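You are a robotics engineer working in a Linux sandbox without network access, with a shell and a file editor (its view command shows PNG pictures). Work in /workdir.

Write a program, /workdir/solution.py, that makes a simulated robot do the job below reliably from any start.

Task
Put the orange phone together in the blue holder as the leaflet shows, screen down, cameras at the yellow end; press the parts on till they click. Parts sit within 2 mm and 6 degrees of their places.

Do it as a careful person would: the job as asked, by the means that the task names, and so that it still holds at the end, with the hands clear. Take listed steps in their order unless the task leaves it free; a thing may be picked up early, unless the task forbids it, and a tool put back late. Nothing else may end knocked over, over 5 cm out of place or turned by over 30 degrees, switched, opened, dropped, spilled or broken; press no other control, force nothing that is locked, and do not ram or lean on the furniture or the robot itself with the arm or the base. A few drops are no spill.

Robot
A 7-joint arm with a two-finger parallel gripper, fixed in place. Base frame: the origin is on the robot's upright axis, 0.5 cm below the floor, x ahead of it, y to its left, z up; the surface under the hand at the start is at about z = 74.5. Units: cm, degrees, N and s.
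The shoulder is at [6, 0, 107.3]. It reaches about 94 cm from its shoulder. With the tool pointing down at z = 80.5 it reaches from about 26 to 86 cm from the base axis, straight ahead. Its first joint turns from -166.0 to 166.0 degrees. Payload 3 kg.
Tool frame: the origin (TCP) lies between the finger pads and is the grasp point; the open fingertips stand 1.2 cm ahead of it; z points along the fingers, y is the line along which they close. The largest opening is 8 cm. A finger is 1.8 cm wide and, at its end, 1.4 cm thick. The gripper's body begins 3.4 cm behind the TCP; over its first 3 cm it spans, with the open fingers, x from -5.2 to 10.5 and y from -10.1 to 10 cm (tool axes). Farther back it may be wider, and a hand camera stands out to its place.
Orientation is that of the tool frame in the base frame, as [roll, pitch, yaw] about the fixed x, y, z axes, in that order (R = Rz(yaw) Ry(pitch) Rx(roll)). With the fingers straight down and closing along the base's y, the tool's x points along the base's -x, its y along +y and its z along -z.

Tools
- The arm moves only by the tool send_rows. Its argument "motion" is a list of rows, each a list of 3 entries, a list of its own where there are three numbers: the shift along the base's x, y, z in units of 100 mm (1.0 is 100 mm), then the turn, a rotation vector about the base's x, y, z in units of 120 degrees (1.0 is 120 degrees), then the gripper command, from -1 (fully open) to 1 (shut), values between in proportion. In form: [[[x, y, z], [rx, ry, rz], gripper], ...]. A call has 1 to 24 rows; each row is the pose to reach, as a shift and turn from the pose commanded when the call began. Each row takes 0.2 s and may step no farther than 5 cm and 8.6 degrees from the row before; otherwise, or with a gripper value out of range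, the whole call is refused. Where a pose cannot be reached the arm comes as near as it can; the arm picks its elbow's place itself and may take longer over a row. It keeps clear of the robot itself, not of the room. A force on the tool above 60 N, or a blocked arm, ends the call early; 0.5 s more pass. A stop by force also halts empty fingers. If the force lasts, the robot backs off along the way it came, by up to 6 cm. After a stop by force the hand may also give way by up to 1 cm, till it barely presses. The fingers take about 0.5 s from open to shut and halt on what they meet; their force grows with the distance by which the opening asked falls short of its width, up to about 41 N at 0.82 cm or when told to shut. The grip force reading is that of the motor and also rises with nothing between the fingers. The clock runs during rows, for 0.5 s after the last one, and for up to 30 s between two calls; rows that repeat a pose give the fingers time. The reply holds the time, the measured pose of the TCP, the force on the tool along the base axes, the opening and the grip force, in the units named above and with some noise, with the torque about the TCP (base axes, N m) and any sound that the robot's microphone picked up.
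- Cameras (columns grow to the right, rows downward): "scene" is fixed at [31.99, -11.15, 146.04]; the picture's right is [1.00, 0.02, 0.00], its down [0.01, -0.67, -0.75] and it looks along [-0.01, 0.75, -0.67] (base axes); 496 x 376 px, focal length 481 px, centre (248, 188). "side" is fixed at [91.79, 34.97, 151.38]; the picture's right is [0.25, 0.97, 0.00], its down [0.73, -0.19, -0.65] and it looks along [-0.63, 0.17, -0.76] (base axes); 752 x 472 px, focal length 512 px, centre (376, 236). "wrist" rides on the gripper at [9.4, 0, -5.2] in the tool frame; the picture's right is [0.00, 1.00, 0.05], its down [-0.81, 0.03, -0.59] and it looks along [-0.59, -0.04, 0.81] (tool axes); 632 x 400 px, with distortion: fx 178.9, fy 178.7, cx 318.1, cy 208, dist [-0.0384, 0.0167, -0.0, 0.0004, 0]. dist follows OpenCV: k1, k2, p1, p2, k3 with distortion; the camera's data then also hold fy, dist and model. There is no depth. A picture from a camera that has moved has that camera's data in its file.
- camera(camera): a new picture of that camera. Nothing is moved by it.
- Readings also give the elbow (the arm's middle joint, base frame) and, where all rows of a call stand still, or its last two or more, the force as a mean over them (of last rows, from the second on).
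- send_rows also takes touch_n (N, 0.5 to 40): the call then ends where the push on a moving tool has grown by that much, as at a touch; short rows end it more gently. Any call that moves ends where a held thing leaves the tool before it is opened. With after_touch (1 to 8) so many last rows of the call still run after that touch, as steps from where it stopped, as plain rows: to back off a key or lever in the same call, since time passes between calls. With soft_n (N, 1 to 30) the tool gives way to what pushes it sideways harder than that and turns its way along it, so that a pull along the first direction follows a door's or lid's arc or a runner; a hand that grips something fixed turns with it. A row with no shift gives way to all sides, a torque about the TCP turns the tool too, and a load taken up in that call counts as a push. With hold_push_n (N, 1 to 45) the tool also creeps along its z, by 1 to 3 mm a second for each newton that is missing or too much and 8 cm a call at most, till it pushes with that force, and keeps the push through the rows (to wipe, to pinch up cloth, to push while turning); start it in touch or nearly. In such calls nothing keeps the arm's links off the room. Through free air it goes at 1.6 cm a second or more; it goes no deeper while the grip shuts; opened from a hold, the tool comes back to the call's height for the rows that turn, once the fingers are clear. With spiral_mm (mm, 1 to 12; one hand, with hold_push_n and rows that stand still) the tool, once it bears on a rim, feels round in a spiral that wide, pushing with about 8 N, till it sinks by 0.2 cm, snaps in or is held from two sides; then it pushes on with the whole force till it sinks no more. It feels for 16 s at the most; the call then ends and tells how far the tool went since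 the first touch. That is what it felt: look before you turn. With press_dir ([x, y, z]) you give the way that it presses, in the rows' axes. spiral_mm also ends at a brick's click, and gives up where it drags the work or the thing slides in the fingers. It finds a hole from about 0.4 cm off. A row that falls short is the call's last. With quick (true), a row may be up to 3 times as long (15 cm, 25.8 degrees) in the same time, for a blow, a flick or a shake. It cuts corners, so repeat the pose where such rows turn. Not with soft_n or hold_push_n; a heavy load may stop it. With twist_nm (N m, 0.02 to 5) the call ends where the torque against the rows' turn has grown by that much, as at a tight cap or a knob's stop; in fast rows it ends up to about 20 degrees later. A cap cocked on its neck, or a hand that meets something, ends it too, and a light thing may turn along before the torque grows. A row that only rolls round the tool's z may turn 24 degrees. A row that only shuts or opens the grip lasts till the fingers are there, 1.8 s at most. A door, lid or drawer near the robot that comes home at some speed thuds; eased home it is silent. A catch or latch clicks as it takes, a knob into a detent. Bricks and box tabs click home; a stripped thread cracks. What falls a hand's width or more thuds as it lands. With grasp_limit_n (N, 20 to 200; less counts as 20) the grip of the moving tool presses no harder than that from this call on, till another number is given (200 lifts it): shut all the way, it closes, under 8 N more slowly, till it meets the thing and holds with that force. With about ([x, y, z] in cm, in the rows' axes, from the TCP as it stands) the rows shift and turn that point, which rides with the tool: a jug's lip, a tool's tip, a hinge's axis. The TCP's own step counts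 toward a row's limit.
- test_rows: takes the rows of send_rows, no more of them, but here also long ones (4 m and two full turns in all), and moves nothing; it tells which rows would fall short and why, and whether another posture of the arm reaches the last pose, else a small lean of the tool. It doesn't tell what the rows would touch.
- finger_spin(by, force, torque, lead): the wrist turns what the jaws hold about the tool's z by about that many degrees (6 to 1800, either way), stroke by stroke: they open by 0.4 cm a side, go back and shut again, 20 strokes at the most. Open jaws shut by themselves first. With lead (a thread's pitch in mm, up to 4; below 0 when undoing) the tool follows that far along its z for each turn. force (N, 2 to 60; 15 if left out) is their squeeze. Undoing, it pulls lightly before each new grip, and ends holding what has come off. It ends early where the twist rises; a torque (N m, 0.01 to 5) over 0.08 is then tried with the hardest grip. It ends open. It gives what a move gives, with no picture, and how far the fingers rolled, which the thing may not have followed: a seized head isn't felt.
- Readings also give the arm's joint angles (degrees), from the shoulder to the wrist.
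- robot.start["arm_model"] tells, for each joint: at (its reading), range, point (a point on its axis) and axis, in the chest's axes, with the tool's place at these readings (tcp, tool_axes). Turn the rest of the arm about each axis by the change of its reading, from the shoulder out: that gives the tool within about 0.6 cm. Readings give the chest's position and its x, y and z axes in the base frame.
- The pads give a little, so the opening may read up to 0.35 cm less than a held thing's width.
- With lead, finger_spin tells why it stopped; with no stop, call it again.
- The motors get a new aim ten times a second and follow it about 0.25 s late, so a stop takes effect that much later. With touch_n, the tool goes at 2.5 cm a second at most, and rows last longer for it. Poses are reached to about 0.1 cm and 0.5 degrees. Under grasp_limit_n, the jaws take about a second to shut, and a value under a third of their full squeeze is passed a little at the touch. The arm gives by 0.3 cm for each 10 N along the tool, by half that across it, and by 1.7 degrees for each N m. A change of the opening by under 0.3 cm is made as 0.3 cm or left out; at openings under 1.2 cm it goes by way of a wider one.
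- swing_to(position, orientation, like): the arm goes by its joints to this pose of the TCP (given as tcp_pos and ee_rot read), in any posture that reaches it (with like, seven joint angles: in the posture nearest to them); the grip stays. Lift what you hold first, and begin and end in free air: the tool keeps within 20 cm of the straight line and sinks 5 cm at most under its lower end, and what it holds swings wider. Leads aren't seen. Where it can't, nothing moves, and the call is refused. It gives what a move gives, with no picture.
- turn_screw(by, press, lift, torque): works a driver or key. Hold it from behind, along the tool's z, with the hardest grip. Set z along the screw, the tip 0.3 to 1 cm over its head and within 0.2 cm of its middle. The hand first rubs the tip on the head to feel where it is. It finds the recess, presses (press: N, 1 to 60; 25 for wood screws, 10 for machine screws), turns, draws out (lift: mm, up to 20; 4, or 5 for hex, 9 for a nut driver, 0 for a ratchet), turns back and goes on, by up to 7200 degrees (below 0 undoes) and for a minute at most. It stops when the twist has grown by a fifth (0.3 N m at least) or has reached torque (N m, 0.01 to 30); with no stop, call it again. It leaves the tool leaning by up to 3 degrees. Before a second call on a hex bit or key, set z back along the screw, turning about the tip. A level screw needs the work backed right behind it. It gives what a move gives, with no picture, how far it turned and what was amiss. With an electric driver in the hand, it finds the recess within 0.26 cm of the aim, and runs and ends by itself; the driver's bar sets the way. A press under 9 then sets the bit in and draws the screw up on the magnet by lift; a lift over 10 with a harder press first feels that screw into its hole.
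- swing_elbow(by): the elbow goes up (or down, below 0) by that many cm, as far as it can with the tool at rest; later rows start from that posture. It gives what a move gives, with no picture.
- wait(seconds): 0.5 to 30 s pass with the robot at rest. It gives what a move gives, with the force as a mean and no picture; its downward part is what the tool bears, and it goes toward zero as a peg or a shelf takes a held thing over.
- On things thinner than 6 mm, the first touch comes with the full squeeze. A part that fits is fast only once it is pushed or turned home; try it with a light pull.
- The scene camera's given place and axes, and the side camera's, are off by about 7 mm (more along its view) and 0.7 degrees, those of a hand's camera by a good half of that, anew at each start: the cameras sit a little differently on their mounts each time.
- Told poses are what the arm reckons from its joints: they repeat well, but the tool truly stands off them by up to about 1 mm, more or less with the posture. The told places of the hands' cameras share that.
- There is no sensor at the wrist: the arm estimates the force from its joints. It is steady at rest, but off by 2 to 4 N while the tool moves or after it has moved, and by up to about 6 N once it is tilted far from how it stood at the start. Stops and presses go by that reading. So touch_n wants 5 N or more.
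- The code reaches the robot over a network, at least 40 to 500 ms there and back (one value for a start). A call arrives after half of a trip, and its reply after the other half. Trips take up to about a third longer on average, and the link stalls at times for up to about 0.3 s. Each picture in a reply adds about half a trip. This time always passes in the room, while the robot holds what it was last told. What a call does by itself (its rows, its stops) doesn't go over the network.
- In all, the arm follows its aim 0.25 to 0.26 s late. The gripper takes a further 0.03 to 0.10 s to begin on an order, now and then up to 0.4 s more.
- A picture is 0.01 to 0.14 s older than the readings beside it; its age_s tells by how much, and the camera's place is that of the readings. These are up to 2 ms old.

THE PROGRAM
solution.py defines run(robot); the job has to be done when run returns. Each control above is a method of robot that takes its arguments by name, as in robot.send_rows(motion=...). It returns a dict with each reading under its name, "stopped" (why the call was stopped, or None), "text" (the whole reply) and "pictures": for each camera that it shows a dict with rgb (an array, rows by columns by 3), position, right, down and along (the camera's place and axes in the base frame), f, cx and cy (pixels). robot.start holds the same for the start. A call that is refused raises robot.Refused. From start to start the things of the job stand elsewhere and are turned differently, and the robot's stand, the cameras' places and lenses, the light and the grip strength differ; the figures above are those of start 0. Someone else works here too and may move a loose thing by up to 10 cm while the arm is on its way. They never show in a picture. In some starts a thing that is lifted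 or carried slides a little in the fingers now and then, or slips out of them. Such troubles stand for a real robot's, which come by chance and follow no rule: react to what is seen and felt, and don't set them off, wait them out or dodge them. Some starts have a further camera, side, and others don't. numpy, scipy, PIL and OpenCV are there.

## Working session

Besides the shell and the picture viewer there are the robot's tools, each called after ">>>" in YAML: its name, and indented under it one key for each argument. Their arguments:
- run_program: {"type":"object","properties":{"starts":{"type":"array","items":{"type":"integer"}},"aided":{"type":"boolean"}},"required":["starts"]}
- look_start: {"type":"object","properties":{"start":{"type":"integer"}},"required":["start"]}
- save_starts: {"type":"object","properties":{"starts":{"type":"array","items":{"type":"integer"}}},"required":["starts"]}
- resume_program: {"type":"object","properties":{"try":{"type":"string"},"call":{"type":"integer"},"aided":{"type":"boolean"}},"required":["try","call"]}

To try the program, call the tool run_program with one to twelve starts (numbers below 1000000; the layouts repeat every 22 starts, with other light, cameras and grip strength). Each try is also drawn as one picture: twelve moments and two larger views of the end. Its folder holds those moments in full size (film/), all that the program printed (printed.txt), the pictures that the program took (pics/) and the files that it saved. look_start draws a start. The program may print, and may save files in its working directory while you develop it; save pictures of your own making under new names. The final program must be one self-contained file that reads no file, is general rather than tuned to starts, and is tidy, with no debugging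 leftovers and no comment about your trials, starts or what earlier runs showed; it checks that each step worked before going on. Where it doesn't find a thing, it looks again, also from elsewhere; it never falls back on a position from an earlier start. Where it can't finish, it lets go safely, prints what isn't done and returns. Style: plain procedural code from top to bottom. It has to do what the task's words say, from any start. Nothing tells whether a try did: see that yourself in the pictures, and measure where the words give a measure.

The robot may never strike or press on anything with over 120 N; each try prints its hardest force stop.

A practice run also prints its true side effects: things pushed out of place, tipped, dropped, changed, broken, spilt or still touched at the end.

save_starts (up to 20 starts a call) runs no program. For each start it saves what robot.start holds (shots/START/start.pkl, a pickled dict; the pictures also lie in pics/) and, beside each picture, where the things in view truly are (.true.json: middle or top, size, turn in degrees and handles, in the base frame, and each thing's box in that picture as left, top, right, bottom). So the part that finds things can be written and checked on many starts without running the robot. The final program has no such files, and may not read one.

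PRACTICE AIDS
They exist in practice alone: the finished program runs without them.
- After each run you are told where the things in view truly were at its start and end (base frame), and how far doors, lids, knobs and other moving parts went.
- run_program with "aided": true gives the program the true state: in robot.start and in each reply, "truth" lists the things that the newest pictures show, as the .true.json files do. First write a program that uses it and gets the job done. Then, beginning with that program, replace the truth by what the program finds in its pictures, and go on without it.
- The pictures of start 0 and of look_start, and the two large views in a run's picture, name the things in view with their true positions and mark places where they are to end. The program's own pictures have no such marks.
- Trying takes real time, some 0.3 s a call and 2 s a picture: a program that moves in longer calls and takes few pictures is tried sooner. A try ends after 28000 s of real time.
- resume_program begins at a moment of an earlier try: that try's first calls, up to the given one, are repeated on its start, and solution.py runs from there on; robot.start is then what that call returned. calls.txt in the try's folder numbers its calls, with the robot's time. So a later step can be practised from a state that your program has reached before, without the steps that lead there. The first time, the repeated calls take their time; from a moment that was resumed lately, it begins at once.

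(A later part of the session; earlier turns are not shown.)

```bash
cd /workdir && sed -n 1,400p src/7_work.py
```

```text
# ---------------------------------------------------------------------------
# Looking for a part and for its seat
# ---------------------------------------------------------------------------

Match = namedtuple("Match", "merit confidence pose")


def seat_of(job, name):
    return job.phone @ make_pose(job.scale * np.array(PARTS[name].seat))


def miss_of(job, name, pose):
    """How far a part is from its seat: the shift in the phone's axes, and the turn."""
    miss = relative(seat_of(job, name), pose)
    return miss[:3, 3], wrap(yaw_of(miss), PARTS[name].period)


def phone_drawing(names):
    """The drawing of these parts put together."""
    return tuple(patch._replace(x=patch.x + x, y=patch.y + y, z=patch.z + z)
                 for name in names for x, y, z in [PARTS[name].seat] for patch in DRAWINGS[name])


def measure_phone(job, name):
    """Measure the phone anew around a part's seat, as it has play in the holder; give the views."""
    views = look_closely(job, seat_of(job, name)[:3, 3], yaw_of(job.phone) + 90,
                         max(radius_of(name), 2))
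    share, pose = fit(views, phone_drawing(job.mounted), job.scale, job.phone,
                      (0.1, 0.1, 0.001, 0.001, 0.001, 0.3), (3, 2, 1.5))
    if share > 0.3:
        job.phone = pose
    return views


def ground_under(job, name, pose):
    """The pose of the plane on which a part rests, whichever way up it lies."""
    return pose @ np.linalg.inv(lying(name, way_up(pose), job.scale)[0])


def explanations(job, views, name, ways, centre, tilted):
    """For each way up the best match for a part near a point.

    A part is less likely to lie tilted the steeper it is, and overturned the wider it is.
    If it is overturned, it also has to stand out from what it lies on, and to show all its sides.
    """
    found = []
    for way in ways:
        merit, confidence, ground = locate(views, name, way, job.scale, centre, tilted)
        on_ground, size = lying(name, way, job.scale)
        confidence, doubt = (3 * confidence + merit) / 4, 0.002 * tilt_of(ground)
        if way != UPRIGHT:
            standing_out = clearance(job, name, ground[None, :3, 3]) + size[2]
            doubt += 0 if 0.15 < standing_out < size[2] + 2.5 else 0.3
            contrast = faintest_side(views, drawing_of(name, way)[0], job.scale, ground)
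            doubt += max(0, 0.12 - contrast)
            merit -= 0.1 + 0.02 * np.median(size)
            confidence -= PLAIN_DOUBT
        if tilt_of(ground) < 3:
            ground = level_pose(ground[:3, 3], yaw_of(ground))
        gap = ground[2, 3] - np.abs(ground[2, :2]) @ size[:2] / 2 - job.table
        if gap < 0.27:
            ground = raised(ground, -gap)
        found.append(Match(merit - doubt, confidence - doubt, ground @ on_ground))
    return found


def inspect(job, name, guess, margin):
    """Look closely for a part at a place. Gives the confidence that it is there, and its pose.

    A part that matches lying level counts as tilted only if that matches better; the smaller the
    part, the more so.
    """
    plan, centre = plan_to_seat(job, name, guess), ground_under(job, name, guess)[:3, 3]
    heading = heading_and_lean(plan.pick)[0] if plan else bearing(job, centre)
    views = look_closely(job, centre, heading, radius_of(name) + margin)
    if not views:
        return 0, guess
    for view in views:
        rule_out(view, known_tops(job, name))
    ways, size = ways_to_lie(name), np.median(size_of(name))
    level = max(explanations(job, views, name, ways, centre, False), key=first)
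    if level.confidence > SURE + 0.25 and size < 2:
        return level.confidence, level.pose
    ways = [way for way in ways if way in FLAT_WAYS]
    tilted = max(explanations(job, views, name, ways, centre, True), key=first)
    if way_up(tilted.pose) == way_up(level.pose) and distance(tilted.pose, level.pose) < 0.5:
        level = level._replace(confidence=max(level.confidence, tilted.confidence))
    best = tilted if tilted.merit > level.merit + 0.24 / size * (level.confidence > SURE) else level
    return best.confidence, best.pose


def confirm(job, name, guess):
    """The pose of a part if it is found near a guess, seen from right in front; else None."""
    for margin in (0, 0, 2):
        confidence, pose = inspect(job, name, guess, margin)
        if confidence > SURE and distance(pose, guess) < 1.2:
            return pose
        if confidence < SURE - 0.15:
            break
        guess = pose
    return None


def credit(sighting):
    """How far to trust a sighting: a small or plain drawing also fits bits of other parts."""
    confidence, name, _ = sighting
    plain = sum(patch.sharp for patch in DRAWINGS[name]) == 1
    return confidence + 0.03 * radius_of(name) - 2 * PLAIN_DOUBT * plain


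def survey(job):
    """Look the table over and note on which post each part lies; from nearer if one is missed."""
    for spacing in job.spacings:
        wanted = [(name, UPRIGHT) for name in PARTS if name not in job.places]
        found = [sighting for spot in table_spots(job, POSTS_ABOVE_TABLE, spacing) if wanted
                 for sighting in sightings(job, spot, spacing, wanted)]
        for confidence, name, guess in sorted(found, key=credit, reverse=True):
            taken = any(covers(job, *place, guess[:3, 3]) for place in job.places.items())
            if name not in job.places and not taken and confidence > 0.38:
                pose = confirm(job, name, guess)
                if pose is not None and way_up(pose) == UPRIGHT:
                    job.places[name] = job.posts[name] = pose


def find(job, name):
    """The pose of a part: where it was last, or else wherever it is found on the table."""
    last = job.places.get(name, job.holder)
    for spacing in job.spacings:
        spots = table_spots(job, POSTS_ABOVE_TABLE / 2, spacing)
        near = np.append(last[:2, 3], spots[0, 2])
        guesses, tried = [(1, last)], []
        for spot in [near, *sorted(spots, key=lambda spot: np.linalg.norm(spot - near)), near]:
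            if guesses:
                _, guess = max(guesses, key=lambda guess: guess[0] - distance(guess[1], last) / 100)
                pose = confirm(job, name, guess)
                if pose is not None:
                    return pose
                tried.append(guess)
            seen = sightings(job, spot, spacing, [(name, way) for way in ways_to_lie(name)],
                             known_tops(job, name) + [pose[:3, 3] for pose in tried])
            guesses += [(confidence, pose) for confidence, _, pose in seen if confidence > 0.42]
            guesses = [guess for guess in guesses if all(distance(guess[1], t) > 1 for t in tried)]
    raise Trouble(NOT_FOUND)


# ---------------------------------------------------------------------------
# Planning how to take a part
# ---------------------------------------------------------------------------
# pick and put are poses of the hand, held is the part's pose in the hand. It takes up a width
# between the fingers, or as little as least if it was gripped askew and turns as they close.

Plan = namedtuple("Plan", "pick put held width least")


def grip_pose(y, z, lean, roll=0):
    """The hand closing along x, with the fingertips about y and their lowest edge at z."""
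    pose = hand_pose((0, 0, 0), 90, (lean, roll, 0))
    rise = FINGER_HALF_WIDTH * abs(np.sin(np.radians(lean)))
    pose[:3, 3] = (0, y + np.clip(lean / 30, -0.5, 0.5), z + rise) - TIP * pose[:3, 2]
    return pose


def fingertip_pose(job, point, yaw):
    """The hand with its fingertips on a point; if it has to lean, then with their lower edge."""
    for lean in (0, *range(4, 31, 2)):
        pose = hand_pose((0, 0, 0), yaw + 90, lean * direction(yaw))
        pose[:3, 3] = point - pose[:3, :3] @ (FINGER_HALF_WIDTH * (lean > 0), 0, TIP)
        if can_reach(job, raised(pose, -1)):
            return pose
    raise Trouble("the fingertips do not reach there")


def fixtures(job):
    """The holder, the phone in it and the posts on their plates: a pose and a drawing for each."""
    posts = [(pose, [Patch(0, 0, 0.65 * edge.width, 0.75 * edge.length, 0, -0.05, GREY),
                     Patch(0, 0, edge.width + 3, edge.length + 3, 0, -1.1, GREY)])
             for name, pose in job.posts.items() for edge in DRAWINGS[name][:1]]
    return [(job.holder, DRAWINGS["holder"] + HOLDER_STOPS),
            (job.phone, phone_drawing(job.mounted)), *posts]


def other_parts(job, name):
    """The loose parts but for this one: a pose and a drawing for each."""
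    return [(pose, DRAWINGS[other]) for other, pose in job.places.items()
            if other not in (name, *job.mounted)]


def height_above(job, things, points, margin=0):
    """How high points are above these things, or else above the table."""
    heights = points[..., 2] - job.table
    for pose, patches in things:
        reach = max([np.hypot(abs(patch.x) + patch.width / 2, abs(patch.y) + patch.length / 2)
                     for patch in patches], default=0) + 2 * margin
        near = np.hypot(*(points[..., axis] - pose[axis, 3] for axis in (0, 1))) < job.scale * reach
        x, y, z = apply(np.linalg.inv(pose), points[near]).T / job.scale
        lowest = heights[near]
        for patch in patches:
            over = ((np.abs(x - patch.x) < patch.width / 2 + margin)
                    & (np.abs(y - patch.y) < patch.length / 2 + margin))
            lowest = np.where(over, np.minimum(lowest, job.scale * (z - patch.z)), lowest)
        heights[near] = lowest
    return heights


def clearance(job, name, points, margin=0):
    """How far a set of points stays above all that is known to be on the table, but one part."""
    return height_above(job, fixtures(job) + other_parts(job, name), points, margin).min(-1)


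def underside(pose, width):
    """Points under the hand and its fingertips, as they close on something this wide."""
    tips = [(x, side * (width / 2 + y), TIP) for side in (-1, 1)
            for x in (-0.85, -0.3, 0.3, 0.85) for y in (0.1, 0.7, 1.3, 1.9)]
    return apply(pose, np.concatenate([tips, HAND_BODY]))


def plan_to_seat(job, name, pose):
    """A grip that takes a part straight to its seat, as upright as can be; None if none does."""
    if way_up(pose) != UPRIGHT:
        return None
    part, seat = PARTS[name], seat_of(job, name)
    width = job.scale * DRAWINGS[name][0].width
    grips = [grip_pose(*job.scale * np.array(part.grip), lean) for lean in range(0, 31, 2)]
    for grip in [grip for grip in grips if can_reach(job, seat @ grip)][:3]:
        picks = [pose @ level_pose((0, 0, 0), turn) @ grip
                 for turn in range(0, 360, max(part.period, 15))]
        for pick in sorted(picks, key=lambda pick: abs(wrist_turn(job, pick))):
            if can_reach(job, pick) and clearance(job, name, underside(pick, width)) > -0.1:
                return Plan(pick, seat @ grip, np.linalg.inv(grip), width, width)
    return None


def clutter(views, points):
    """How full of edges and of different colours the views are at a grid of points."""
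    tones = [shades(sample(view.image, project(view, points))) for view in views]
    return sum(np.linalg.norm(edge_field(image), axis=0).mean() + np.linalg.norm(image.std((0, 1)))
               for image in tones)


def free_spot(job, radius):
    """The emptiest place on the table in front of the holder."""
    middle = apply(job.holder, (0, -13 - radius, -job.scale * PAD_ABOVE_TABLE))
    views = look_at(job, middle, yaw_of(job.holder) + 90, 14, 26)
    shifts = [job.holder[:3, :3] @ (x, y, 0) for x, y in product(range(-9, 10, 3), (0, -3, -6))]
    area = middle + square_grid(radius + 2, 0.2)
    costs = [clutter(views, area + by) + np.linalg.norm(by) / 1000
             + max(0, overreach(job, hand_pose(middle + by + (0, 0, TIP), 0)) + 1) / 10
             for by in shifts]
    return middle + shifts[np.argmin(costs)]


def grip_places(job, name, way, hemmed_in):
    """Where the fingers can close on a part that lies this way up.

    Each is a turn, a distance from its middle, a height, and its width before and in the grip.
    """
    part, (_, size) = PARTS[name], lying(name, way, job.scale)
    y, z = job.scale * np.array(part.grip)
    if abs(y) > 2:
        return [(turn, along, z if way == UPRIGHT else 0.06, size[0], size[0])
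                for turn in (0, 180) for along in (-y, y)]
    circular, askew = period_of(name, way) == 1, hemmed_in and max(size) < 4
    places = []
    for turn in range(0, 360, 15 if circular or askew else 90):
        width, length, _ = np.abs(level_pose((0, 0, 0), 0 if circular else turn)[:3, :3]) @ size
        off_centre = 0.4 if askew else np.clip(length / 2 - 1.2, 0, 0.3 * length)
        if width < FULL_OPENING - 1:
            places += [(turn, along, min(z, 0.06), width, min(size[:2]) if askew else width)
                       for along in {-off_centre, 0, off_centre}]
    return places


def best_leaning(job, name, pose, spot, turn, along, low, width, least):
    """The plan for one place of the fingers in which the hand leans best, after its cost."""
    way, ground = way_up(pose), ground_under(job, name, pose)
    side, (_, size) = level_pose((0, 0, 0), turn), lying(name, way, job.scale)
    yaws = [bearing(job, spot) - turn] if way != UPRIGHT else [
        yaw_of(job.holder) + yaw for yaw in (0, 45, -45, 90, -90, 135, 180)]
    leans, rolls = np.transpose(list(product(range(-33, 34, 3), range(-21, 22, 3))))
    slopes = width / 2 * np.abs(np.sin(np.radians(rolls)))
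    heights = np.minimum(low + slopes, max(low, size[2] / 5) - slopes)
    picks = [ground @ side @ grip_pose(along, *grip) for grip in zip(heights, leans, rolls)]
    room = clearance(job, name, np.array([underside(pick, width) for pick in picks]))
    costs = (np.abs(leans - ROLLING_LEAN * (way != UPRIGHT)) + np.abs(rolls) * (1 + width)
             + 300 * np.maximum(0, -0.05 - room))
    for index in [index for index in np.argsort(costs) if can_reach(job, picks[index])]:
        settled = side @ grip_pose(along, heights[index], leans[index])
        for place in [level_pose(spot, yaw) for yaw in yaws]:
            put, held = place @ settled, relative(ground @ settled, pose)
            if can_reach(job, put) and (way != UPRIGHT or plan_to_seat(job, name, place)):
                put = raised(put, max(0, -clearance(job, name, underside(put, width))))
                return costs[index], Plan(picks[index], put, held, width, least)
    return np.inf, None


def plan_to_table(job, name, pose):
    """A grip that brings a part to a free spot, to be taken anew or to be rolled over there.

    If the fingers have met something beside it, they now go where the pictures show room.
    """
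    blocked, place, upright = job.failed_grips, pose[:3, 3], way_up(pose) == UPRIGHT
    views = look_closely(job, place, bearing(job, place), radius_of(name)) if blocked else []
    spot, plans = free_spot(job, job.scale * radius_of(name)), []
    for turn, along, *rest in grip_places(job, name, way_up(pose), blocked):
        cost, plan = best_leaning(job, name, pose, spot, turn, along, *rest)
        if plan:
            cost += 6 * abs(np.sign(along) + (not upright))
            cost += 10 * (plan.width - plan.least) + 15 * (upright and turn % 180 != 0)
            cost += 100 * pose[:3, 2] @ direction(heading_and_lean(plan.pick)[0])     # top rolls up
            cost += 100 * sum(abs(pick[:3, 1] @ plan.pick[:3, 1]) > 0.95
                              and distance(pick, plan.pick) < 1.2 for pick in blocked)
            tips = np.vstack([square_grid(0.9, 0.1) + (0, side * (plan.width / 2 + 1.1), TIP)
                              for side in (-1, 1)])
            plans.append((cost + 300 * clutter(views, apply(plan.pick, tips)), plan))
    return min(plans, key=first)[1] if plans else None


def footprint(job, name):
    """Points all over the underside and the top of the box round a part."""
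    *sides, height = job.scale * size_of(name)
    steps = [np.linspace(-side / 2, side / 2, int(3 * side) + 2) for side in sides]
    return np.array(list(product(*steps, (0, height))))


def shoving_pose(job, edge, yaw):
    """The shut hand just behind a point, ready to push it toward a yaw; None if out of reach."""
    outward = bearing(job, edge)
    for angle in range(0, 31, 5):
        pose = hand_pose((0, 0, 0), outward + wrap(yaw + 90 - outward, 180),
                         outward_lean(job, edge, angle))
        pose[:3, 3] = edge - 1.9 * direction(yaw) - TIP * pose[:3, 2]
        pose = raised(pose, edge[2] - underside(pose, SHUT)[:, 2].min())
        if can_reach(job, pose) and can_reach(job, make_pose(6 * direction(yaw)) @ pose):
            return pose
    return None


def plan_shove(job, name, pose):
    """Where the hand starts and how it moves, to push a part to where a grip has most room."""
    way, ground = way_up(pose), ground_under(job, name, pose)
    (_, size), body = lying(name, way, job.scale), apply(raised(pose, 0.3), footprint(job, name))
    grips = np.array([underside(ground @ level_pose((0, 0, 0), turn) @ grip_pose(y, z, 0), width)
                      for turn, y, z, width, _ in grip_places(job, name, way, False)])
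    options = []
    for turn, across in product(range(0, 360, 90), (0, -0.6, 0.6)):
        side = ground @ level_pose((0, 0, 0), turn)
        edge = apply(side, (-size[turn // 90 % 2] / 2, across, 0.1))
        start = shoving_pose(job, edge, yaw_of(side))
        for length in (2, 4, 6) if start is not None else []:
            steps = np.linspace(0, length * direction(yaw_of(side)), 9)[:, None]
            swept = np.vstack([body, underside(start, SHUT)]) + steps
            cost = (0.01 * (length + abs(across)) - min(0, clearance(job, name, swept).min())
                    - min(0, clearance(job, name, grips + steps[-3], 0.4).max())
                    - 0.3 * steps[-1, 0] @ ground[:3, 2]                            # downhill
                    + sum(distance(start, other) < 0.4 for other in job.shoves))
            options.append((cost, start, steps[-1, 0]))
    if not options:
        raise Trouble("it is out of reach")
    return min(options, key=first)[1:]


def swung_to(job, pose, points):
    """The hand's poses over these points, if it goes there without turning its wrist."""
    turns = bearing(job, points) - bearing(job, pose[:3, 3])
    poses = np.tile(pose, (len(points), 1, 1))
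    poses[:, :3, :3] = Rotation.from_euler("z", turns[:, None], True).as_matrix() @ pose[:3, :3]
    poses[:, :2, 3] = points[:, :2]
    return poses


def summed_risk(risk, start):
    """For each cell of a map the least risk that adds up on a way there from the start cell."""
    total = np.full(risk.shape, np.inf)
    total.flat[start] = 0
    cross = cv2.getStructuringElement(cv2.MORPH_CROSS, (3, 3))
    for _ in range(2 * len(risk)):
        total = np.minimum.reduce([total, cv2.erode(total, cross) + risk,
                                   cv2.erode(total, None) + 1.41 * risk])
    return total


def way_back(total, cell):
    """The cells that lead from one cell to the start of a map of summed risk."""
    neighbours = np.add.outer(len(total) * np.arange(-1, 2), np.arange(-1, 2)).ravel()
    cells = [cell]
    while total.flat[cells[-1]] > 0:
        cells.append(min((cells[-1] + neighbours) % total.size, key=total.item))
    return cells


def safest_route(job, name, plan):
    """Hand poses that carry a part low, and round the other things rather than over them.

    The hand goes out to a free spot, turns there, and goes on to where it puts the part.
    """
    cell, held = 0.5, apply(plan.held, footprint(job, name))
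    grid = square_grid(35, cell) + (*(plan.pick + plan.put)[:2, 3] / 2, job.table + 0.55)
    danger = (2.5 / radius_of(name) * (height_above(job, fixtures(job), grid, 0.7) < 0)
```

```bash
cd /workdir && sed -n 400,770p src/7_work.py
```

```text
    danger = (2.5 / radius_of(name) * (height_above(job, fixtures(job), grid, 0.7) < 0)
              + 8 * (height_above(job, other_parts(job, name), grid, 0.7) < 0))
    danger += cv2.GaussianBlur(danger, (0, 0), 2)
    points, risks = grid.reshape(-1, 3), []
    for pose in [plan.pick] + path(job, plan.pick, plan.put, np.inf):
        shadow = np.zeros((61, 61), np.uint8)
        columns, rows, _ = 30 + np.int32(np.round(pose[:3, :3] @ held.T / cell))
        shadow[rows, columns] = 1
        poses = swung_to(job, pose, points)
        barred = np.maximum(1.5 - leaflet_gap(job, poses), overreach(job, poses)).clip(0)
        risks.append(1 + cv2.dilate(danger, shadow) + 300 * barred.reshape(danger.shape))
    ends = plan.pick, plan.put
    totals = [summed_risk(risk, np.linalg.norm(points - end[:3, 3], axis=1).argmin())
              for risk, end in zip((risks[0], risks[-1]), ends)]
    turning_spot = (sum(totals) + sum(risks)).argmin()
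    out, back = ([end, *swung_to(job, end, points[way_back(total, turning_spot)[::3][::-1]])]
                 for total, end in zip(totals, ends))
    poses = out + path(job, out[-1], back[-1], 3) + back[-2::-1]
    levels = []
    for pose in poses:
        lowest = np.concatenate([underside(pose, plan.width), apply(pose, held)])
        levels.append(pose[2, 3] + max(0.8 - clearance(job, name, lowest, 0.7),
                                       job.table + 2.9 - lowest[:, 2].min()))
    levels = ndimage.grey_dilation(levels, structure=(-6, -4, -2, 0, 0, 0, 0, 0, -2, -4, -6))
    return [raised(pose, level - pose[2, 3]) for pose, level in zip(poses, levels)]


# ---------------------------------------------------------------------------
# Handling a part
# ---------------------------------------------------------------------------

def take(job, plan):
    """Grip a part. Gives the plan, corrected by where the fingers have really got it.

    Until the camera is checked on the frame, heights are less sure and the fingers go deeper.
    """
    aim = raised(plan.pick, 0 if job.mounted else -0.3)
    job.failed_grips.append(plan.pick)
    travel(job, plan.pick, plan.width + 1.0)
    move(job, raised(plan.pick, 1.0), step=0.5, touch_n=10)
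    for gap in (1.0, 0.35):
        job.opening, reached = plan.width + gap, aim
        if feel_down(job, aim) and feel_down(job, aim):
            reached = raised(aim, max(job.pose[2, 3] - aim[2, 3], 0))
            shift(job, (0, 0, 0.15), (0, 0, 0.3))
        if reached[2, 3] < plan.pick[2, 3] + 0.2:
            break
        move(job, raised(reached, 0.8))
    else:
        raise Trouble("the fingers met something beside it")
    settle(job, reached, (0.1, 0.1, 0.04))
    job.holding = plan
    set_opening(job, max(plan.least - 1.2, 0))
    job.failed_grips = []
    error = make_pose(relative(plan.pick, job.pose)[:3, 3] * (1, 0, 1))
    return plan._replace(put=plan.put @ error, held=relative(error, plan.held))


def wiggle(job, radius):
    """Bear down lightly and circle, so that what is under the fingers finds its way in."""
    down = np.array([0, 0, -0.25])
    shift(job, *(down + radius * direction(angle) for angle in range(0, 541, 30)), down, down / 2)


def put_in(job, name, plan):
    """Lower a part into its seat, as far as the fingers can go."""
    lift = job.scale * PARTS[name].lift
    move(job, raised(plan.put, 0.7), step=1.0, rest=1)
    settle(job, raised(plan.put, 0.7), (0.03, 0.03, 0.1))
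    if not feel_down(job, raised(plan.put, lift or 0.27)):
        settle(job, raised(plan.put, lift or 0.27))
        if not lift:
            feel_down(job, make_pose(0.2 * downward(job)) @ plan.put)
    for radius in (0.15, 0.25, 0.4):
        if job.pose[2, 3] > plan.put[2, 3] + max(lift + 0.15, 0.22) and not job.clicks:
            wiggle(job, radius)


def put_down(job, plan):
    """Lower a part onto the table."""
    move(job, raised(plan.put, 1.0), step=0.5, touch_n=10)
    feel_down(job, raised(plan.put, -0.6))


def roll_over(job, name, plan):
    """Lay the hand back until the part in it will tip onto its next face, and lower it."""
    heading, _ = heading_and_lean(plan.put)
    corners = apply(plan.held, footprint(job, name))
    upside_down = way_up(plan.put @ plan.held) == UPSIDE_DOWN
    poses = []
    for angle in range(4, 113 if upside_down else 53, 6):
        pose = make_pose(turn=angle * direction(heading + 90)) @ plan.put
        pose[:3, 3] = plan.put[:3, 3]
        hand, part = (clearance(job, name, points, 0.7)
                      for points in (underside(pose, plan.width), apply(pose, corners)))
        if angle < 90 or part < hand + 1:
            poses.append(raised(pose, -min(hand, part)))
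    follow(job, [raised(pose, 2) for pose in poses])
    feel_down(job, poses[-1])


def let_go(job):
    """Ease the grip, open the fingers bit by bit until they pinch nothing, and draw the hand up."""
    job.holding, width = None, job.reading["opening"]
    for slack in (-0.3, 0.1):
        set_opening(job, max(width + slack, 0))
    for _ in range(3):
        set_opening(job, 1.15 * width + 0.38)
        width = job.reading["opening"]
        if job.reading["grasp_force"] < 6:
            break
    if tilt_of(job.pose) > 45:
        job.opening = FULL_OPENING
        move(job, job.pose @ make_pose((1, 0, -7)), step=0.7)
    draw_up(job, 1)


def shove(job, name, pose):
    """Push a part that the fingers can't get round from its side, to where they have room."""
    start, way = plan_shove(job, name, pose)
    job.shoves.append(start)
    job.failed_grips = []
    travel(job, start, 0)
    move(job, raised(start, 1), step=0.5, touch_n=10)
    feel_down(job, raised(start, -0.6))
    short = job.pose[2, 3] - start[2, 3]
    if short < 0.3:
        shift(job, (0, 0, 0.2), (0, 0, 0.4))
        settle(job, raised(start, max(short + 0.15, -0.2)), 0.08)
        move(job, make_pose(way) @ job.pose, step=0.3, touch_n=10)
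        job.places[name] = make_pose(way) @ pose
    draw_up(job)


def carry(job, name, pose, aside=False):
    """Bring a part to its seat (True), or else to a place from where it can go there (False)."""
    direct = None if aside or job.failed_grips else plan_to_seat(job, name, pose)
    plan = direct or (len(job.failed_grips) < 3 and plan_to_table(job, name, pose))
    job.clicks = 0
    if not plan:
        shove(job, name, pose)
        return False
    try:
        plan = take(job, plan)
        route = safest_route(job, name, plan)
        if not (move(job, route[0], step=0.5, touch_n=CAUGHT) and follow(job, route + route[-1:])):
            raise Trouble("the hand was stopped on its way")
        if direct:
            put_in(job, name, plan)
        elif way_up(pose) != UPRIGHT and plan.put[2, 0] < -0.33:
            roll_over(job, name, plan)
        else:
            put_down(job, plan)
    except Trouble:
        if job.holding:
            feel_down(job, raised(job.pose, -10))
        raise
    finally:
        pose = job.pose @ plan.held
        job.places[name] = raised(pose, -max(0, clearance(job, name, pose[None, :3, 3]) - 0.2))
        let_go(job)
    return direct is not None


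def set_aside(job, name):
    """Take a part out of its seat and lay it on the table."""
    for _ in range(4):
        job.places[name] = pose = find(job, name)
        if not covers(job, "holder", job.holder, pose[:3, 3]):
            return
        try:
            carry(job, name, pose, aside=True)
        except Trouble as trouble:
            print(f"{name}: {trouble}")
    raise Trouble(f"the {name} could not be taken out again")


def touch(job, place, press):
    """Set the fingertips on a part that lies at a place. Gives how much higher than that it is."""
    *spot, opening = job.scale * np.array(press)
    pose = fingertip_pose(job, apply(place, spot), yaw_of(job.phone))
    travel(job, pose, opening)
    move(job, raised(pose, 0.8), step=0.5, touch_n=10)
    for _ in range(2):
        if job.pose[2, 3] > pose[2, 3] + 0.15:
            feel_down(job, raised(pose, -0.5))
    return job.pose[2, 3] - pose[2, 3]


def push(job, force):
    """Press down harder and harder, to just past a click or to this force, and ease off.

    Gives how far the fingertips sank.
    """
    clicks, height, total = job.clicks, job.pose[2, 3], np.zeros(3)
    for _ in range(14):
        felt, clicked = np.array(job.reading["contact_force"]), job.clicks > clicks
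        step = np.clip((force - felt[2]) / 30, 0.2, 0.5) * downward(job) + 0.008 * felt * (1, 1, 0)
        shift(job, step / 2, step)
        total += step
        if clicked or job.reading["contact_force"][2] > force or job.reading["stopped"]:
            break
    sunk = height - job.pose[2, 3]
    if not job.reading["stopped"]:
        shift(job, *np.outer((-0.3, -0.6, -1, -1), total))
    return sunk


def sideways_misses(job, name, pose):
    """How far to a side of its place a part lies, at each spot at which it is pressed."""
    spots = job.scale * np.array(PARTS[name].presses)[:, :3]
    return np.abs(apply(relative(seat_of(job, name), pose), spots) - spots)[:, 0]


def nudge(job, name, pose):
    """Slide and turn a part that lies just off its seat into it, under the fingertips.

    On a part with a catch they barely bear, so that it doesn't click on the way.
    """
    part, seat, ((x, y, z), turn) = PARTS[name], seat_of(job, name), miss_of(job, name, pose)
    index, depth = (-1, 0.05) if part.catch else (sideways_misses(job, name, pose).argmax(), 0.2)
    *spot, opening = job.scale * np.array(part.presses[index])
    end = fingertip_pose(job, apply(seat, spot), yaw_of(job.phone))
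    turn -= np.clip(turn, -1.2 / radius_of(name), 1.2 / radius_of(name))
    start = seat @ level_pose((x, y, max(z - 0.2, 0)), turn) @ relative(seat, end)
    travel(job, start, opening)
    move(job, raised(start, 0.5), step=0.5, touch_n=10)
    settle(job, raised(start, 0.5))
    follow(job, [make_pose(depth * downward(job)) @ pose
                 for pose in [start] * 2 + path(job, start, end, 0.05) + [end]])
    if job.pose[2, 3] > end[2, 3] + 0.18 and not job.clicks:
        wiggle(job, 0.2)
    draw_up(job)


def lies_within(job, name, pose, shift_limit, turn_limit):
    miss, turn = miss_of(job, name, pose)
    return way_up(pose) == UPRIGHT and np.hypot(*miss[:2]) < shift_limit and abs(turn) < turn_limit


def straighten(job, name):
    """See that a part lies true before it is pressed: its catch would also hold it askew."""
    for _ in range(2):
        views = [] if job.clicks or not PARTS[name].catch else measure_phone(job, name)
        if not views:
            return
        seat = seat_of(job, name)[:3, 3]
        _, confidence, pose = locate(views, name, UPRIGHT, job.scale, seat, False)
        if confidence < SURE or lies_within(job, name, pose, *TRUE_ENOUGH):
            return
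        if not lies_within(job, name, pose, *NEAR_ENOUGH_TO_NUDGE):
            raise Trouble("it lies beside its seat")
        nudge(job, name, pose)


def is_seen_in_seat(job, name):
    pose = find(job, name)
    return lies_within(job, name, pose, 0.25, 3) and max(sideways_misses(job, name, pose)) < 0.125


def press_home(job, name):
    """Press a part that lies in its seat, and make sure that it is home."""
    part = PARTS[name]
    for press in part.presses:
        height = touch(job, seat_of(job, name), press)
        seated = -0.25 < height < 0.3
        if seated:
            height -= push(job, FIRM_PUSH if part.catch else LIGHT_PUSH)
        draw_up(job)
        if not seated or (height > 0.12 and not part.catch):
            raise Trouble("it does not lie in its seat")
    if part.catch and not job.clicks:
        raise Trouble("it did not click")
    if not part.catch and not is_seen_in_seat(job, name):
        raise Trouble("it lies beside its seat")


def open_catches(job):
    return sum(PARTS[name].catch for name in job.mounted) - job.catches


def close_catches(job):
    """Where a catch has popped open, press the parts again, the latest first, until all hold.

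    Gives the part that clicks each time and yet doesn't hold, if there is one.
    """
    for name in [name for name in job.mounted[::-1] if PARTS[name].catch]:
        clicks = []
        while open_catches(job) > 0 and all(clicks):
            if len(clicks) == 3:
                return name
            touch(job, seat_of(job, name), PARTS[name].presses[-1])
            push(job, FIRM_PUSH)
            draw_up(job)
            clicks.append(job.clicks)
            job.clicks = 0
    return None


def mount(job, name):
    """Get a part into its seat and press it home."""
    nudged = False
    for _ in range(30):
        try:
            if job.mounted:
                measure_phone(job, name)
            job.places[name] = pose = find(job, name)
            nudged = (lies_within(job, name, pose, *NEAR_ENOUGH_TO_NUDGE)
                      and (job.clicks or not nudged))
            if nudged:
                nudge(job, name, pose)
            elif not carry(job, name, pose):
                continue
            straighten(job, name)
            press_home(job, name)
            job.mounted.append(name)
            job.clicks = 0
            return
        except Trouble as trouble:
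            print(f"{name}: {trouble}")
            if str(trouble) == NOT_FOUND:
                break
    raise Trouble(f"the {name} could not be put in")


def mount_battery(job):
    """Put the battery in over the loose strip. If the strip holds it up, it comes out again."""
    for attempt in range(4):
        if attempt:
            job.mounted.remove("battery")
            set_aside(job, "battery")
        if attempt or not is_seen_in_seat(job, "flex strip"):
            job.mounted.remove("flex strip")
            mount(job, "flex strip")
        mount(job, "battery")
        if close_catches(job) != "battery":
            return
    raise Trouble("the battery does not stay in")


def assemble(job):
    """Put the parts in, in the order of the leaflet."""
    for name in PARTS:
        if name == "battery":
            mount_battery(job)
        else:
            mount(job, name)
            close_catches(job)
        if name == "screen frame":
            job.phone = calibrate(job, name, job.phone)
    if open_catches(job) > 0:
        raise Trouble("a catch has popped open and did not take again")


def run(robot):
    job = begin(robot)
    try:
        find_holder(job)
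        find_leaflet(job)
        feel_holder(job)
        job.phone = job.holder = calibrate(job, "holder", job.holder)
        survey(job)
        assemble(job)
    except (Trouble, robot.Refused) as trouble:
        missing = [name for name in PARTS if name not in job.mounted]
        print(f"Not done: {trouble}. Parts not in the phone: {', '.join(missing) or 'none'}.")
    move(job, raised(job.pose, 10), step=0.5, touch_n=CAUGHT)
```

```bash
cd /workdir && cat src/4_vision.py
```

```text
# ---------------------------------------------------------------------------
# Finding and measuring things in pictures
# ---------------------------------------------------------------------------

def camera_pose(picture):
    pose = make_pose(picture["position"])
    axes = np.column_stack([picture[key] for key in ("right", "down", "along")])
    pose[:3, :3] = Rotation.from_matrix(axes).as_matrix()
    return pose


def make_view(picture, correction, zoom=1):
    """A picture ready to measure in; correction is the error of the camera's told pose."""
    told = camera_pose(picture)
    image = cv2.resize(np.float32(picture["rgb"]), None, None, zoom, zoom, cv2.INTER_AREA)
    return SimpleNamespace(
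        image=cv2.GaussianBlur(image, (0, 0), 0.6),
        clear=np.ones(image.shape[:2], np.float32),
        unknown=np.ones(image.shape[:2], np.float32),
        told=told, pose=told @ correction,
        focal=zoom * np.array([picture["f"], picture.get("fy", picture["f"])]),
        centre=zoom * np.add([picture["cx"], picture["cy"]], 0.5) - 0.5,
        distortion=np.array(picture.get("dist", np.zeros(5)), float))


def project(view, points, camera=None):
    """The pixels of base-frame points; far outside the picture for those that can't be seen."""
    camera = view.pose if camera is None else camera
    local = (points - camera[:3, 3]) @ camera[:3, :3]
    x, y = (np.clip(local[..., i] / np.maximum(local[..., 2], 1e-3), -3, 3) for i in (0, 1))
    k1, k2, p1, p2, k3 = view.distortion
    corner = 1.7 * np.sum((view.centre / view.focal) ** 2)      # the lens model ends there
    r2 = np.minimum(x * x + y * y, corner)
    gain = 1 + r2 * (k1 + r2 * (k2 + r2 * k3))
    u = x * gain + 2 * p1 * x * y + p2 * (r2 + 2 * x * x)
    v = y * gain + 2 * p2 * x * y + p1 * (r2 + 2 * y * y)
    return np.stack([u, v], -1) * view.focal + view.centre


def rays(view, pixels):
    """The base-frame directions in which these pixels look."""
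    flat = cv2.undistortPoints(((pixels - view.centre) / view.focal)[:, None], np.eye(3),
                               view.distortion)[:, 0]
    return unit(np.column_stack([flat, np.ones(len(flat))]) @ view.pose[:3, :3].T)


def sample(image, pixels, method=cv2.INTER_LINEAR):
    return cv2.remap(image, np.float32(pixels), None, method)


def hide_box(view, pose, low, high):
    """Mark the pixels that a box covers as not to be used; in pieces, as the lens bends edges."""
    size = np.subtract(high, low) / (6, 6, 1)
    for x, y in product(range(6), repeat=2):
        corners = low + size * list(product((x, x + 1), (y, y + 1), (0, 1)))
        pixels = np.int32(np.round(project(view, apply(pose, corners))))
        cv2.fillConvexPoly(view.clear, cv2.convexHull(pixels), 0)


def rule_out(view, points):
    """Mark the pixels round these points: what is there is known not to be an overturned part."""
    for point in points:
        radius = 0.45 * view.focal[0] / np.linalg.norm(point - view.pose[:3, 3])
        cv2.circle(view.unknown, np.int32(np.round(project(view, point))), round(radius), 0, -1)


def outline(patch, spacing):
    """Points round a patch, and the outward normal at each."""
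    points, normals = [], []
    half = np.array([patch.width, patch.length]) / 2 - patch.radius
    for side in range(4):
        out, along = direction(90 * side), direction(90 * side + 90)
        depth, span = half[side % 2], half[1 - side % 2]
        count = int(2 * span / spacing)
        for step in np.arange(count) - (count - 1) / 2:
            points.append(out * (depth + patch.radius) + along * step * spacing)
            normals.append(out)
        count = round(np.pi / 2 * patch.radius / spacing)
        for step in np.arange(count) + 0.5:
            normals.append(direction(90 * (side + step / count)))
            points.append(out * depth + along * span + patch.radius * normals[-1])
    return np.array(points) + (patch.x, patch.y, patch.z), np.array(normals)


def paint(patches, points):
    """The colour of a drawing at these points; zero where it has none."""
    colours = np.zeros(points.shape[:-1] + (3,), np.float32)
    for patch in patches:
        half = np.array([patch.width, patch.length]) / 2 - patch.radius
        beyond = np.maximum(np.abs(points[..., :2] - (patch.x, patch.y)) - half, 0)
        colours[np.linalg.norm(beyond, axis=-1) <= patch.radius] = patch.colour
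    return colours


def shades(rgb):
    """Log brightness and two hue channels, which change little with the light."""
    red, green, blue = np.moveaxis(np.log(np.maximum(rgb, 0) + 20), -1, 0)
    return np.stack([(red + green + blue) / 3, 1.4 * (red - green),
                     0.6 * (red + green) - 1.2 * blue], -1)


def edge_field(image):
    """For each pixel the direction of the edge there, as a doubled angle; short where faint."""
    dx, dy = (cv2.Sobel(image, cv2.CV_32F, *order) / 8 for order in ((1, 0), (0, 1)))
    xx, yy, xy = (dx * dx).sum(-1), (dy * dy).sum(-1), (dx * dy).sum(-1)
    return np.stack([xx - yy, 2 * xy]) / (xx + yy + 0.003)


def square_grid(radius, cell):
    steps = np.arange(-round(radius / cell), round(radius / cell) + 1) * cell
    x, y = np.meshgrid(steps, steps)
    return np.stack([x, y, 0 * x], -1)


@lru_cache(None)
def drawing_of(name, way):
    """The drawing of a thing that lies this way up. All faces but the top are plain."""
    if way == UPRIGHT:
        return DRAWINGS[name]
    (body, *rest), (turned, _), faces = DRAWINGS[name], lying(name, way), []
    blocks = [patch for patch in rest
              if patch.wall and not paint([body], np.array([patch.x, patch.y])).any()]
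    for patch in (body, *blocks, *(patch for patch in rest if patch in SHELL_HOLES)):
        x, y, z = apply(turned, (patch.x, patch.y, patch.z - patch.wall / 2))
        size = np.abs(turned[:3, :3]).round() @ (patch.width, patch.length, max(patch.wall, 0.06))
        faces.append(Patch(x, y, *size[:2], patch.radius * (way == UPSIDE_DOWN), z + size[2] / 2,
                           patch.colour))
    return tuple(faces)


def face_of(drawing):
    """The middle of the face on which most of a drawing's pattern lies."""
    return np.array([0, 0, next(patch.z for patch in drawing if patch.sharp)])


def radius_of(name):
    return np.hypot(DRAWINGS[name][0].width, DRAWINGS[name][0].length) / 2


def size_of(name):
    """The size of the box round a part."""
    return np.max([(2 * abs(patch.x) + patch.width, 2 * abs(patch.y) + patch.length, patch.z)
                   for patch in DRAWINGS[name]], 0)


def lying(name, turn, scale=1.0):
    """For a part that is turned over like this: its pose on the ground, and its size as it lies."""
    size = scale * size_of(name)
    turned = np.abs(apply(make_pose(turn=turn), size))
    return make_pose((0, 0, turned[2] / 2), turn) @ make_pose((0, 0, -size[2] / 2)), turned


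def ways_to_lie(name):
    """The ways up in which a part can rest and that can be told apart."""
    return [way for way in WAYS_UP[:4] if lying(name, way)[1][2] < 4
            and (way != UPSIDE_DOWN or len(DRAWINGS[name]) > 1)]


def period_of(name, way):
    """The turn after which a thing that lies this way up looks the same again."""
    if way not in FLAT_WAYS:
        return 180
    return PARTS[name].period if name in PARTS else 360


def way_up(pose):
    """Which of the ways to lie a part is nearest to."""
    return max(WAYS_UP, key=lambda turn: make_pose(turn=turn)[2, :3] @ pose[2, :3])


@lru_cache(None)
def templates(name, way):
    """The cell size at which a thing is searched for, and its looks at every turn."""
    radius = radius_of(name)
    cell = 0.07 if radius < 1.5 else 0.12 if radius < 4 else 0.22
    grid = square_grid(1.3 * radius + 2 * cell, cell)
    size = len(grid)
    fine = square_grid((3 * size - 1) / 2 * cell / 3, cell / 3)
    period = period_of(name, way)
    looks = []
    for yaw in np.arange(0, period, 10 if radius < 2.5 else 5):
        colours = paint(drawing_of(name, way), apply(level_pose((0, 0, 0), -yaw), fine))
        inside = np.float32(colours.any(-1))
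        colours[inside == 0] = GREY
        inside, colours = (cv2.resize(cv2.GaussianBlur(image, (0, 0), 1.5), (size, size),
                                      interpolation=cv2.INTER_AREA) for image in (inside, colours))
        body, reach = np.float32(inside > 0.7), np.float32(inside > 0.01)
        tones = shades(colours)
        edges = edge_field(tones) * reach
        tones[..., 0] -= tones[body > 0, 0].mean()
        tones = np.moveaxis(tones, -1, 0) * body
        layers = [*edges / np.linalg.norm(edges), *tones / np.linalg.norm(tones), reach, body]
        looks.append((wrap(yaw, period), np.float16(layers)))
    return cell, looks


def search(view, name, scale, plane, radius, way=UPRIGHT, turn=90):
    """The best match (score up to 1, pose) for a thing that lies in the x-y plane of a pose.

    It is within radius of that pose and, lengthwise, turned from it by no more than turn.
    """
    drawing, (cell, looks) = drawing_of(name, way), templates(name, way)
    margin = looks[0][1].shape[-1] // 2
    grid = square_grid(radius / scale + margin * cell, cell) * scale
    pixels = project(view, apply(plane, grid + scale * face_of(drawing)))
    fine = sample(view.image, cv2.resize(pixels, None, fx=2, fy=2))
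    tones = shades(cv2.resize(fine, pixels.shape[:2], interpolation=cv2.INTER_AREA))
    seen = cv2.erode(np.float32(sample(view.clear, pixels) > 0.99), None)
    allowed = sample(view.unknown, pixels[margin:-margin, margin:-margin]) if way != UPRIGHT else 1
    tone_weight = 0.5 if way == UPRIGHT or np.ptp(drawing[0].colour) else 0
    edges = edge_field(tones) * seen
    tones = np.moveaxis(tones - np.float32([tones[..., 0].mean(), 0, 0]), -1, 0)
    size = [fft.next_fast_len(len(grid), True)] * 2
    spectra = fft.rfft2(np.concatenate(
        [edges, tones, [(edges ** 2).sum(0), (tones ** 2).sum(0), seen]]), size)
    count = len(grid) - 2 * margin
    best = (0, plane)
    for yaw, look in looks:
        if abs(wrap(yaw, 180)) > turn:
            continue
        kernel = np.conj(fft.rfft2(np.float32(look), size))
        both = spectra[:7] * kernel
        sums = [both[:2].sum(0), both[2:5].sum(0), both[5], both[6],
                spectra[2] * kernel[6], spectra[7] * kernel[6]]
        edge, tone, edge_power, tone_power, brightness, visible = (
            fft.irfft2(np.array(sums), size)[:, :count, :count])
        area = np.count_nonzero(look[6])
        edge /= np.sqrt(np.maximum(edge_power, 0) + 0.01 * area)
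        tone /= np.sqrt(np.maximum(tone_power - brightness ** 2 / area, 0) + 0.002 * area)
        scores = (edge + tone_weight * (tone - edge)) * (visible > 0.85 * area) * allowed
        row, column = np.unravel_index(scores.argmax(), scores.shape)
        if scores[row, column] > best[0]:
            best = scores[row, column], plane @ level_pose(grid[row + margin, column + margin], yaw)
    return best


@lru_cache(None)
def edge_model(patches):
    """Points on a drawing's sharp edges: place, normal, wall height and colour step inward."""
    found = []
    for index, patch in enumerate(patches):
        if not patch.sharp:
            continue
        points, normals = outline(patch, np.clip((patch.width + patch.length) / 30, 0.08, 0.2))
        inner, outer = points - 0.02 * normals, points + 0.02 * normals
        beside = paint(patches, outer)
        steps = unit(shades(np.float32(patch.colour)) - shades(beside))
        steps[~beside.any(-1)] = 0
        keep = ~paint(patches[index + 1:], inner).any(-1) & (beside != patch.colour).any(-1)
        found.append([a[keep] for a in (points, normals, np.full(len(keep), patch.wall), steps)])
    return [np.concatenate(column) for column in zip(*found)]


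def find_edges(view, drawing, scale, pose, reach):
    """Where a thing's edges lie in a view, within reach pixels of where the pose puts them."""
    points, normals, walls, steps = edge_model(drawing)
    outward = normals @ pose[:3, :3].T
    facing = ((view.pose[:3, 3] - apply(pose, points * scale)) * outward).sum(1) > 0
    points = points - np.outer(walls * facing, (0, 0, 1))
    places = apply(pose, points * scale)
    pixels = project(view, places)
    along = unit(project(view, places + 0.01 * np.cross(pose[:3, 2], outward)) - pixels)
    across = along[:, ::-1] * (-1, 1)
    offsets = np.arange(-reach - 0.75, reach + 0.8, 0.25)
    lines = pixels[:, None] + offsets[:, None] * across[:, None]
    profile = sum(sample(view.image, lines + k * along[:, None], cv2.INTER_CUBIC)
                  for k in (-1, 0, 1)) / 3
    strength = np.linalg.norm(profile[:, :-4] - profile[:, 4:], axis=-1)
    tones = shades(profile)
    agreement = (unit(tones[:, :-4] - tones[:, 4:]) * steps[:, None]).sum(-1)
    agreement[~steps.any(-1)] = 1
    before, here, after = strength[:, :-2], strength[:, 1:-1], strength[:, 2:]
    merit = here * (here > before) * (here >= after) * (agreement[:, 1:-1] > 0.2)
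    peak = np.arange(len(points)), merit.argmax(1)
    bend = np.minimum(before[peak] - 2 * here[peak] + after[peak], -1e-6)
    shift = offsets[peak[1] + 3] + 0.125 * (before[peak] - after[peak]) / bend
    visible = sample(view.clear, lines).min(1) > 0.99
    good = visible & (merit[peak] > 3)
    return SimpleNamespace(
        view=view, points=points[good], across=across[good], visible=visible.sum(),
        pixels=(pixels + shift[:, None] * across)[good],
        weight=np.minimum(merit[peak][good] / 15, 1))


def edge_errors(edges, scale, pose, camera=None):
    expected = project(edges.view, apply(pose, edges.points * scale), camera)
    return ((expected - edges.pixels) * edges.across).sum(1)


def agreeing_share(found, scale, pose):
    agree = sum((np.abs(edge_errors(edges, scale, pose)) < 0.7).sum() for edges in found)
    return agree / max(sum(edges.visible for edges in found), 20)


def soften(errors, limit):
    """Errors whose squares grow only slowly beyond the limit, so that strays count little."""
    return np.sign(errors) * limit * np.sqrt(np.log1p((errors / limit) ** 2))


def fit(views, drawing, scale, guess, freedom, reaches=(4, 2.5, 1.5, 1.5)):
    """Fit a drawing to the views. Gives the share of its edges that agree, and its pose.

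    freedom tells how far the pose may be from the guess: x, y, z and the turns about them.
    """
    def pose_at(change):
        return guess @ make_pose(*np.split(change * freedom, 2))

    def errors(change):
        pose = pose_at(change)
        return np.concatenate([soften(edge_errors(edges, scale, pose), reach / 4) * edges.weight
                               for edges in found] + [change])

    change = np.zeros(6)
    for reach in reaches:
        found = [find_edges(view, drawing, scale, pose_at(change), reach) for view in views]
        change = least_squares(errors, change, max_nfev=15).x
    return agreeing_share(found, scale, pose_at(change)), pose_at(change)


def fit_camera(views, name, scale, guess):
    """Fit the camera's correction and the kit's scale to views of a level thing of known height.

    Gives the share of edges that agree, the scale, the thing's pose and the correction.
    """
    def solution(change):
        shift, turn, (x, y, yaw), (growth,) = np.split(change, (3, 6, 9))
        return (scale + 0.05 * growth, guess @ level_pose((x, y, 0), 5 * yaw),
                make_pose(shift, 0.4 * turn))

    def errors(change):
        size, pose, correction = solution(change)
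        return np.concatenate([
            soften(edge_errors(edges, size, pose, edges.view.told @ correction), reach / 4)
            * edges.weight for edges in found] + [change])

    drawing, found = DRAWINGS[name], []
    for view in views:
        matches = [search(view, name, scale, raised(guess, height), 3, turn=15)
                   for height in np.arange(-2.5, 2.6, 0.5)]
        share, pose = max((fit([view], drawing, scale, pose, (0.5, 0.5, 0.5, 0.3, 0.3, 4))
                           for _, pose in matches), key=first)
        if share > 0.55:
            found.append(find_edges(view, drawing, scale, pose, 2))
    change = np.zeros(10)
    for reach in (40, 4, 2.5, 1.5, 1.5):
        change = least_squares(errors, change, max_nfev=20).x
        size, pose, correction = solution(change)
        for view in views:
            view.pose = view.told @ correction
        found = [find_edges(view, drawing, size, pose, min(reach, 4)) for view in views]
    return agreeing_share(found, size, pose), size, pose, correction


def meeting_depth(base, ray, other):
    """How far along a ray it passes nearest to another one that starts base away from it."""
    across = np.cross(ray, other)
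    return (np.cross(base, other) * across).sum(-1) / ((across ** 2).sum(-1) + 1e-9)


def stereo_points(view, other):
    """The base-frame places of the spots that can be recognised in both views."""
    spots, marks = zip(*(cv2.SIFT_create(contrastThreshold=0.02).detectAndCompute(
        np.uint8(v.image.mean(-1).clip(0, 255)), np.uint8(v.clear)) for v in (view, other)))
    if min(map(len, spots)) < 2:
        return np.zeros((0, 3))
    pairs = np.array([(a.queryIdx, a.trainIdx) for a, b in cv2.BFMatcher().knnMatch(*marks, k=2)
                      if a.distance < 0.7 * b.distance], int).reshape(-1, 2)
    if not len(pairs):
        return np.zeros((0, 3))
    a, b = (rays(v, cv2.KeyPoint_convert(found))[index]
            for v, found, index in zip((view, other), spots, pairs.T))
    base = other.pose[:3, 3] - view.pose[:3, 3]
    depth = meeting_depth(base, a, b)
    meet = (np.abs(unit(np.cross(a, b)) @ base) < 0.25) & (depth > 12) & (depth < 70)
    return (view.pose[:3, 3] + depth[:, None] * a)[meet]


@lru_cache(None)
def face_model(name):
    """A grid of points on a part's top, which of them belong to it, and its shades there."""
    grid = square_grid(1.3 * radius_of(name), radius_of(name) / 40)
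    grid[..., 2] = paint([patch._replace(colour=patch.z) for patch in DRAWINGS[name]], grid)[..., 0]
    colours = paint(DRAWINGS[name], grid)
    return grid, cv2.erode(np.float32(colours.any(-1)), None), shades(colours)


def likeness(view, name, scale, pose):
    """How well the pattern on a part's top agrees with a view, from -1 to 1."""
    grid, inside, drawn = face_model(name)
    pixels = project(view, apply(pose, grid * scale))
    weight = inside * sample(view.clear, pixels)

    def blurred(tones, blur):
        return (cv2.GaussianBlur(tones * weight[..., None], (0, 0), blur)
                / (cv2.GaussianBlur(weight, (0, 0), blur)[..., None] + 1e-6))

    def details(tones):
        return unit(((blurred(tones, 1) - blurred(tones, 6)) * weight[..., None]).ravel())

    return details(drawn) @ details(shades(sample(view.image, pixels)))


def faintest_side(views, patch, scale, pose):
    """The contrast across the one of a patch's four sides that shows least."""
    points, normals = outline(patch, 0.05)
    sides = np.array([normals @ direction(yaw) > 0.7 for yaw in range(0, 360, 90)])
    places = apply(pose, scale * np.array([points - 0.1 * normals, points + 0.1 * normals]))
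    steps = [np.subtract(*shades(sample(view.image, project(view, places)))) for view in views]
    return (np.linalg.norm(sides @ steps, axis=-1).max(0) / sides.sum(1)).min()


def search_both(views, name, way, scale, plane, radius, turn=90):
    """Search two views. Gives the mean score, and each match moved to where the two rays meet."""
    face, eyes = scale * face_of(drawing_of(name, way)), [view.pose[:3, 3] for view in views]
    scores, poses = zip(*(search(view, name, scale, plane, radius, way, turn) for view in views))
    ray, other = (unit(apply(pose, face) - eye) for pose, eye in zip(poses, eyes))
    meeting = eyes[0] + meeting_depth(eyes[1] - eyes[0], ray, other) * ray
    if (abs(unit(np.cross(ray, other)) @ (eyes[1] - eyes[0])) < 0.3 + 0.1 * radius_of(name)
            and abs(meeting[2] - apply(plane, face)[2]) < 3):
        poses = [make_pose(meeting - apply(pose, face)) @ pose for pose in poses]
    return np.mean(scores), poses[::1 if scores[0] > scores[1] else -1]


def find_tilt(views, name, way, scale, pose):
    """Tilt a match this way and that for as long as it gets better."""
    radius = 0.4 + 0.1 * radius_of(name)
    for step in (16, 16, 12, 8, 4):
        tilted = [pose @ make_pose(turn=step * direction(yaw)) for yaw in range(0, 360, 60)]
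        _, (pose, _) = max((search_both(views, name, way, scale, plane, radius, 10)
                            for plane in (pose, *tilted)), key=first)
    return pose


def locate(views, name, way, scale, centre, tilted):
    """The best match in two views for a part that lies this way up, level or tilted, near a point.

    Gives its merit, which also counts the pattern on the top, a confidence up to 1, and the pose
    of the plane on which it rests.
    """
    _, guesses = search_both(views, name, way, scale, level_pose(centre), 2.5)
    if tilted:
        guesses = [find_tilt(views, name, way, scale, guesses[0])] * 2
    matches = [search(view, name, scale, guess, 0.8, way) for view, guess in zip(views, guesses)]
    changes = [np.eye(4)]
    if way not in FLAT_WAYS or PARTS[name].period == 360:
        changes += [level_pose((0, 0, 0), 180)]
    if DRAWINGS[name][0].length > 4 * DRAWINGS[name][0].width:
        changes += [level_pose((0, along, 0)) for along in (-0.4, 0.4)]
    tilt, results = 10 if tilted else 1, []
    for (score, guess), change in product(matches, changes):
        share, pose = fit(views, drawing_of(name, way), scale, guess @ change,
                          (0.3, 0.3, 0.3, tilt, tilt, 6))
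        part = pose @ lying(name, way, scale)[0]
        pattern = sum(likeness(view, name, scale, part) - 0.2 for view in views
                      if relative(part, view.pose)[2, 3] > 1) / 2
        if len(DRAWINGS[name]) == 1:
            pattern = 0.15 * (way == UPRIGHT)
        results.append(((score + share) / 2 + pattern, (score + share) / 2, pose))
    return max(results, key=first)
```

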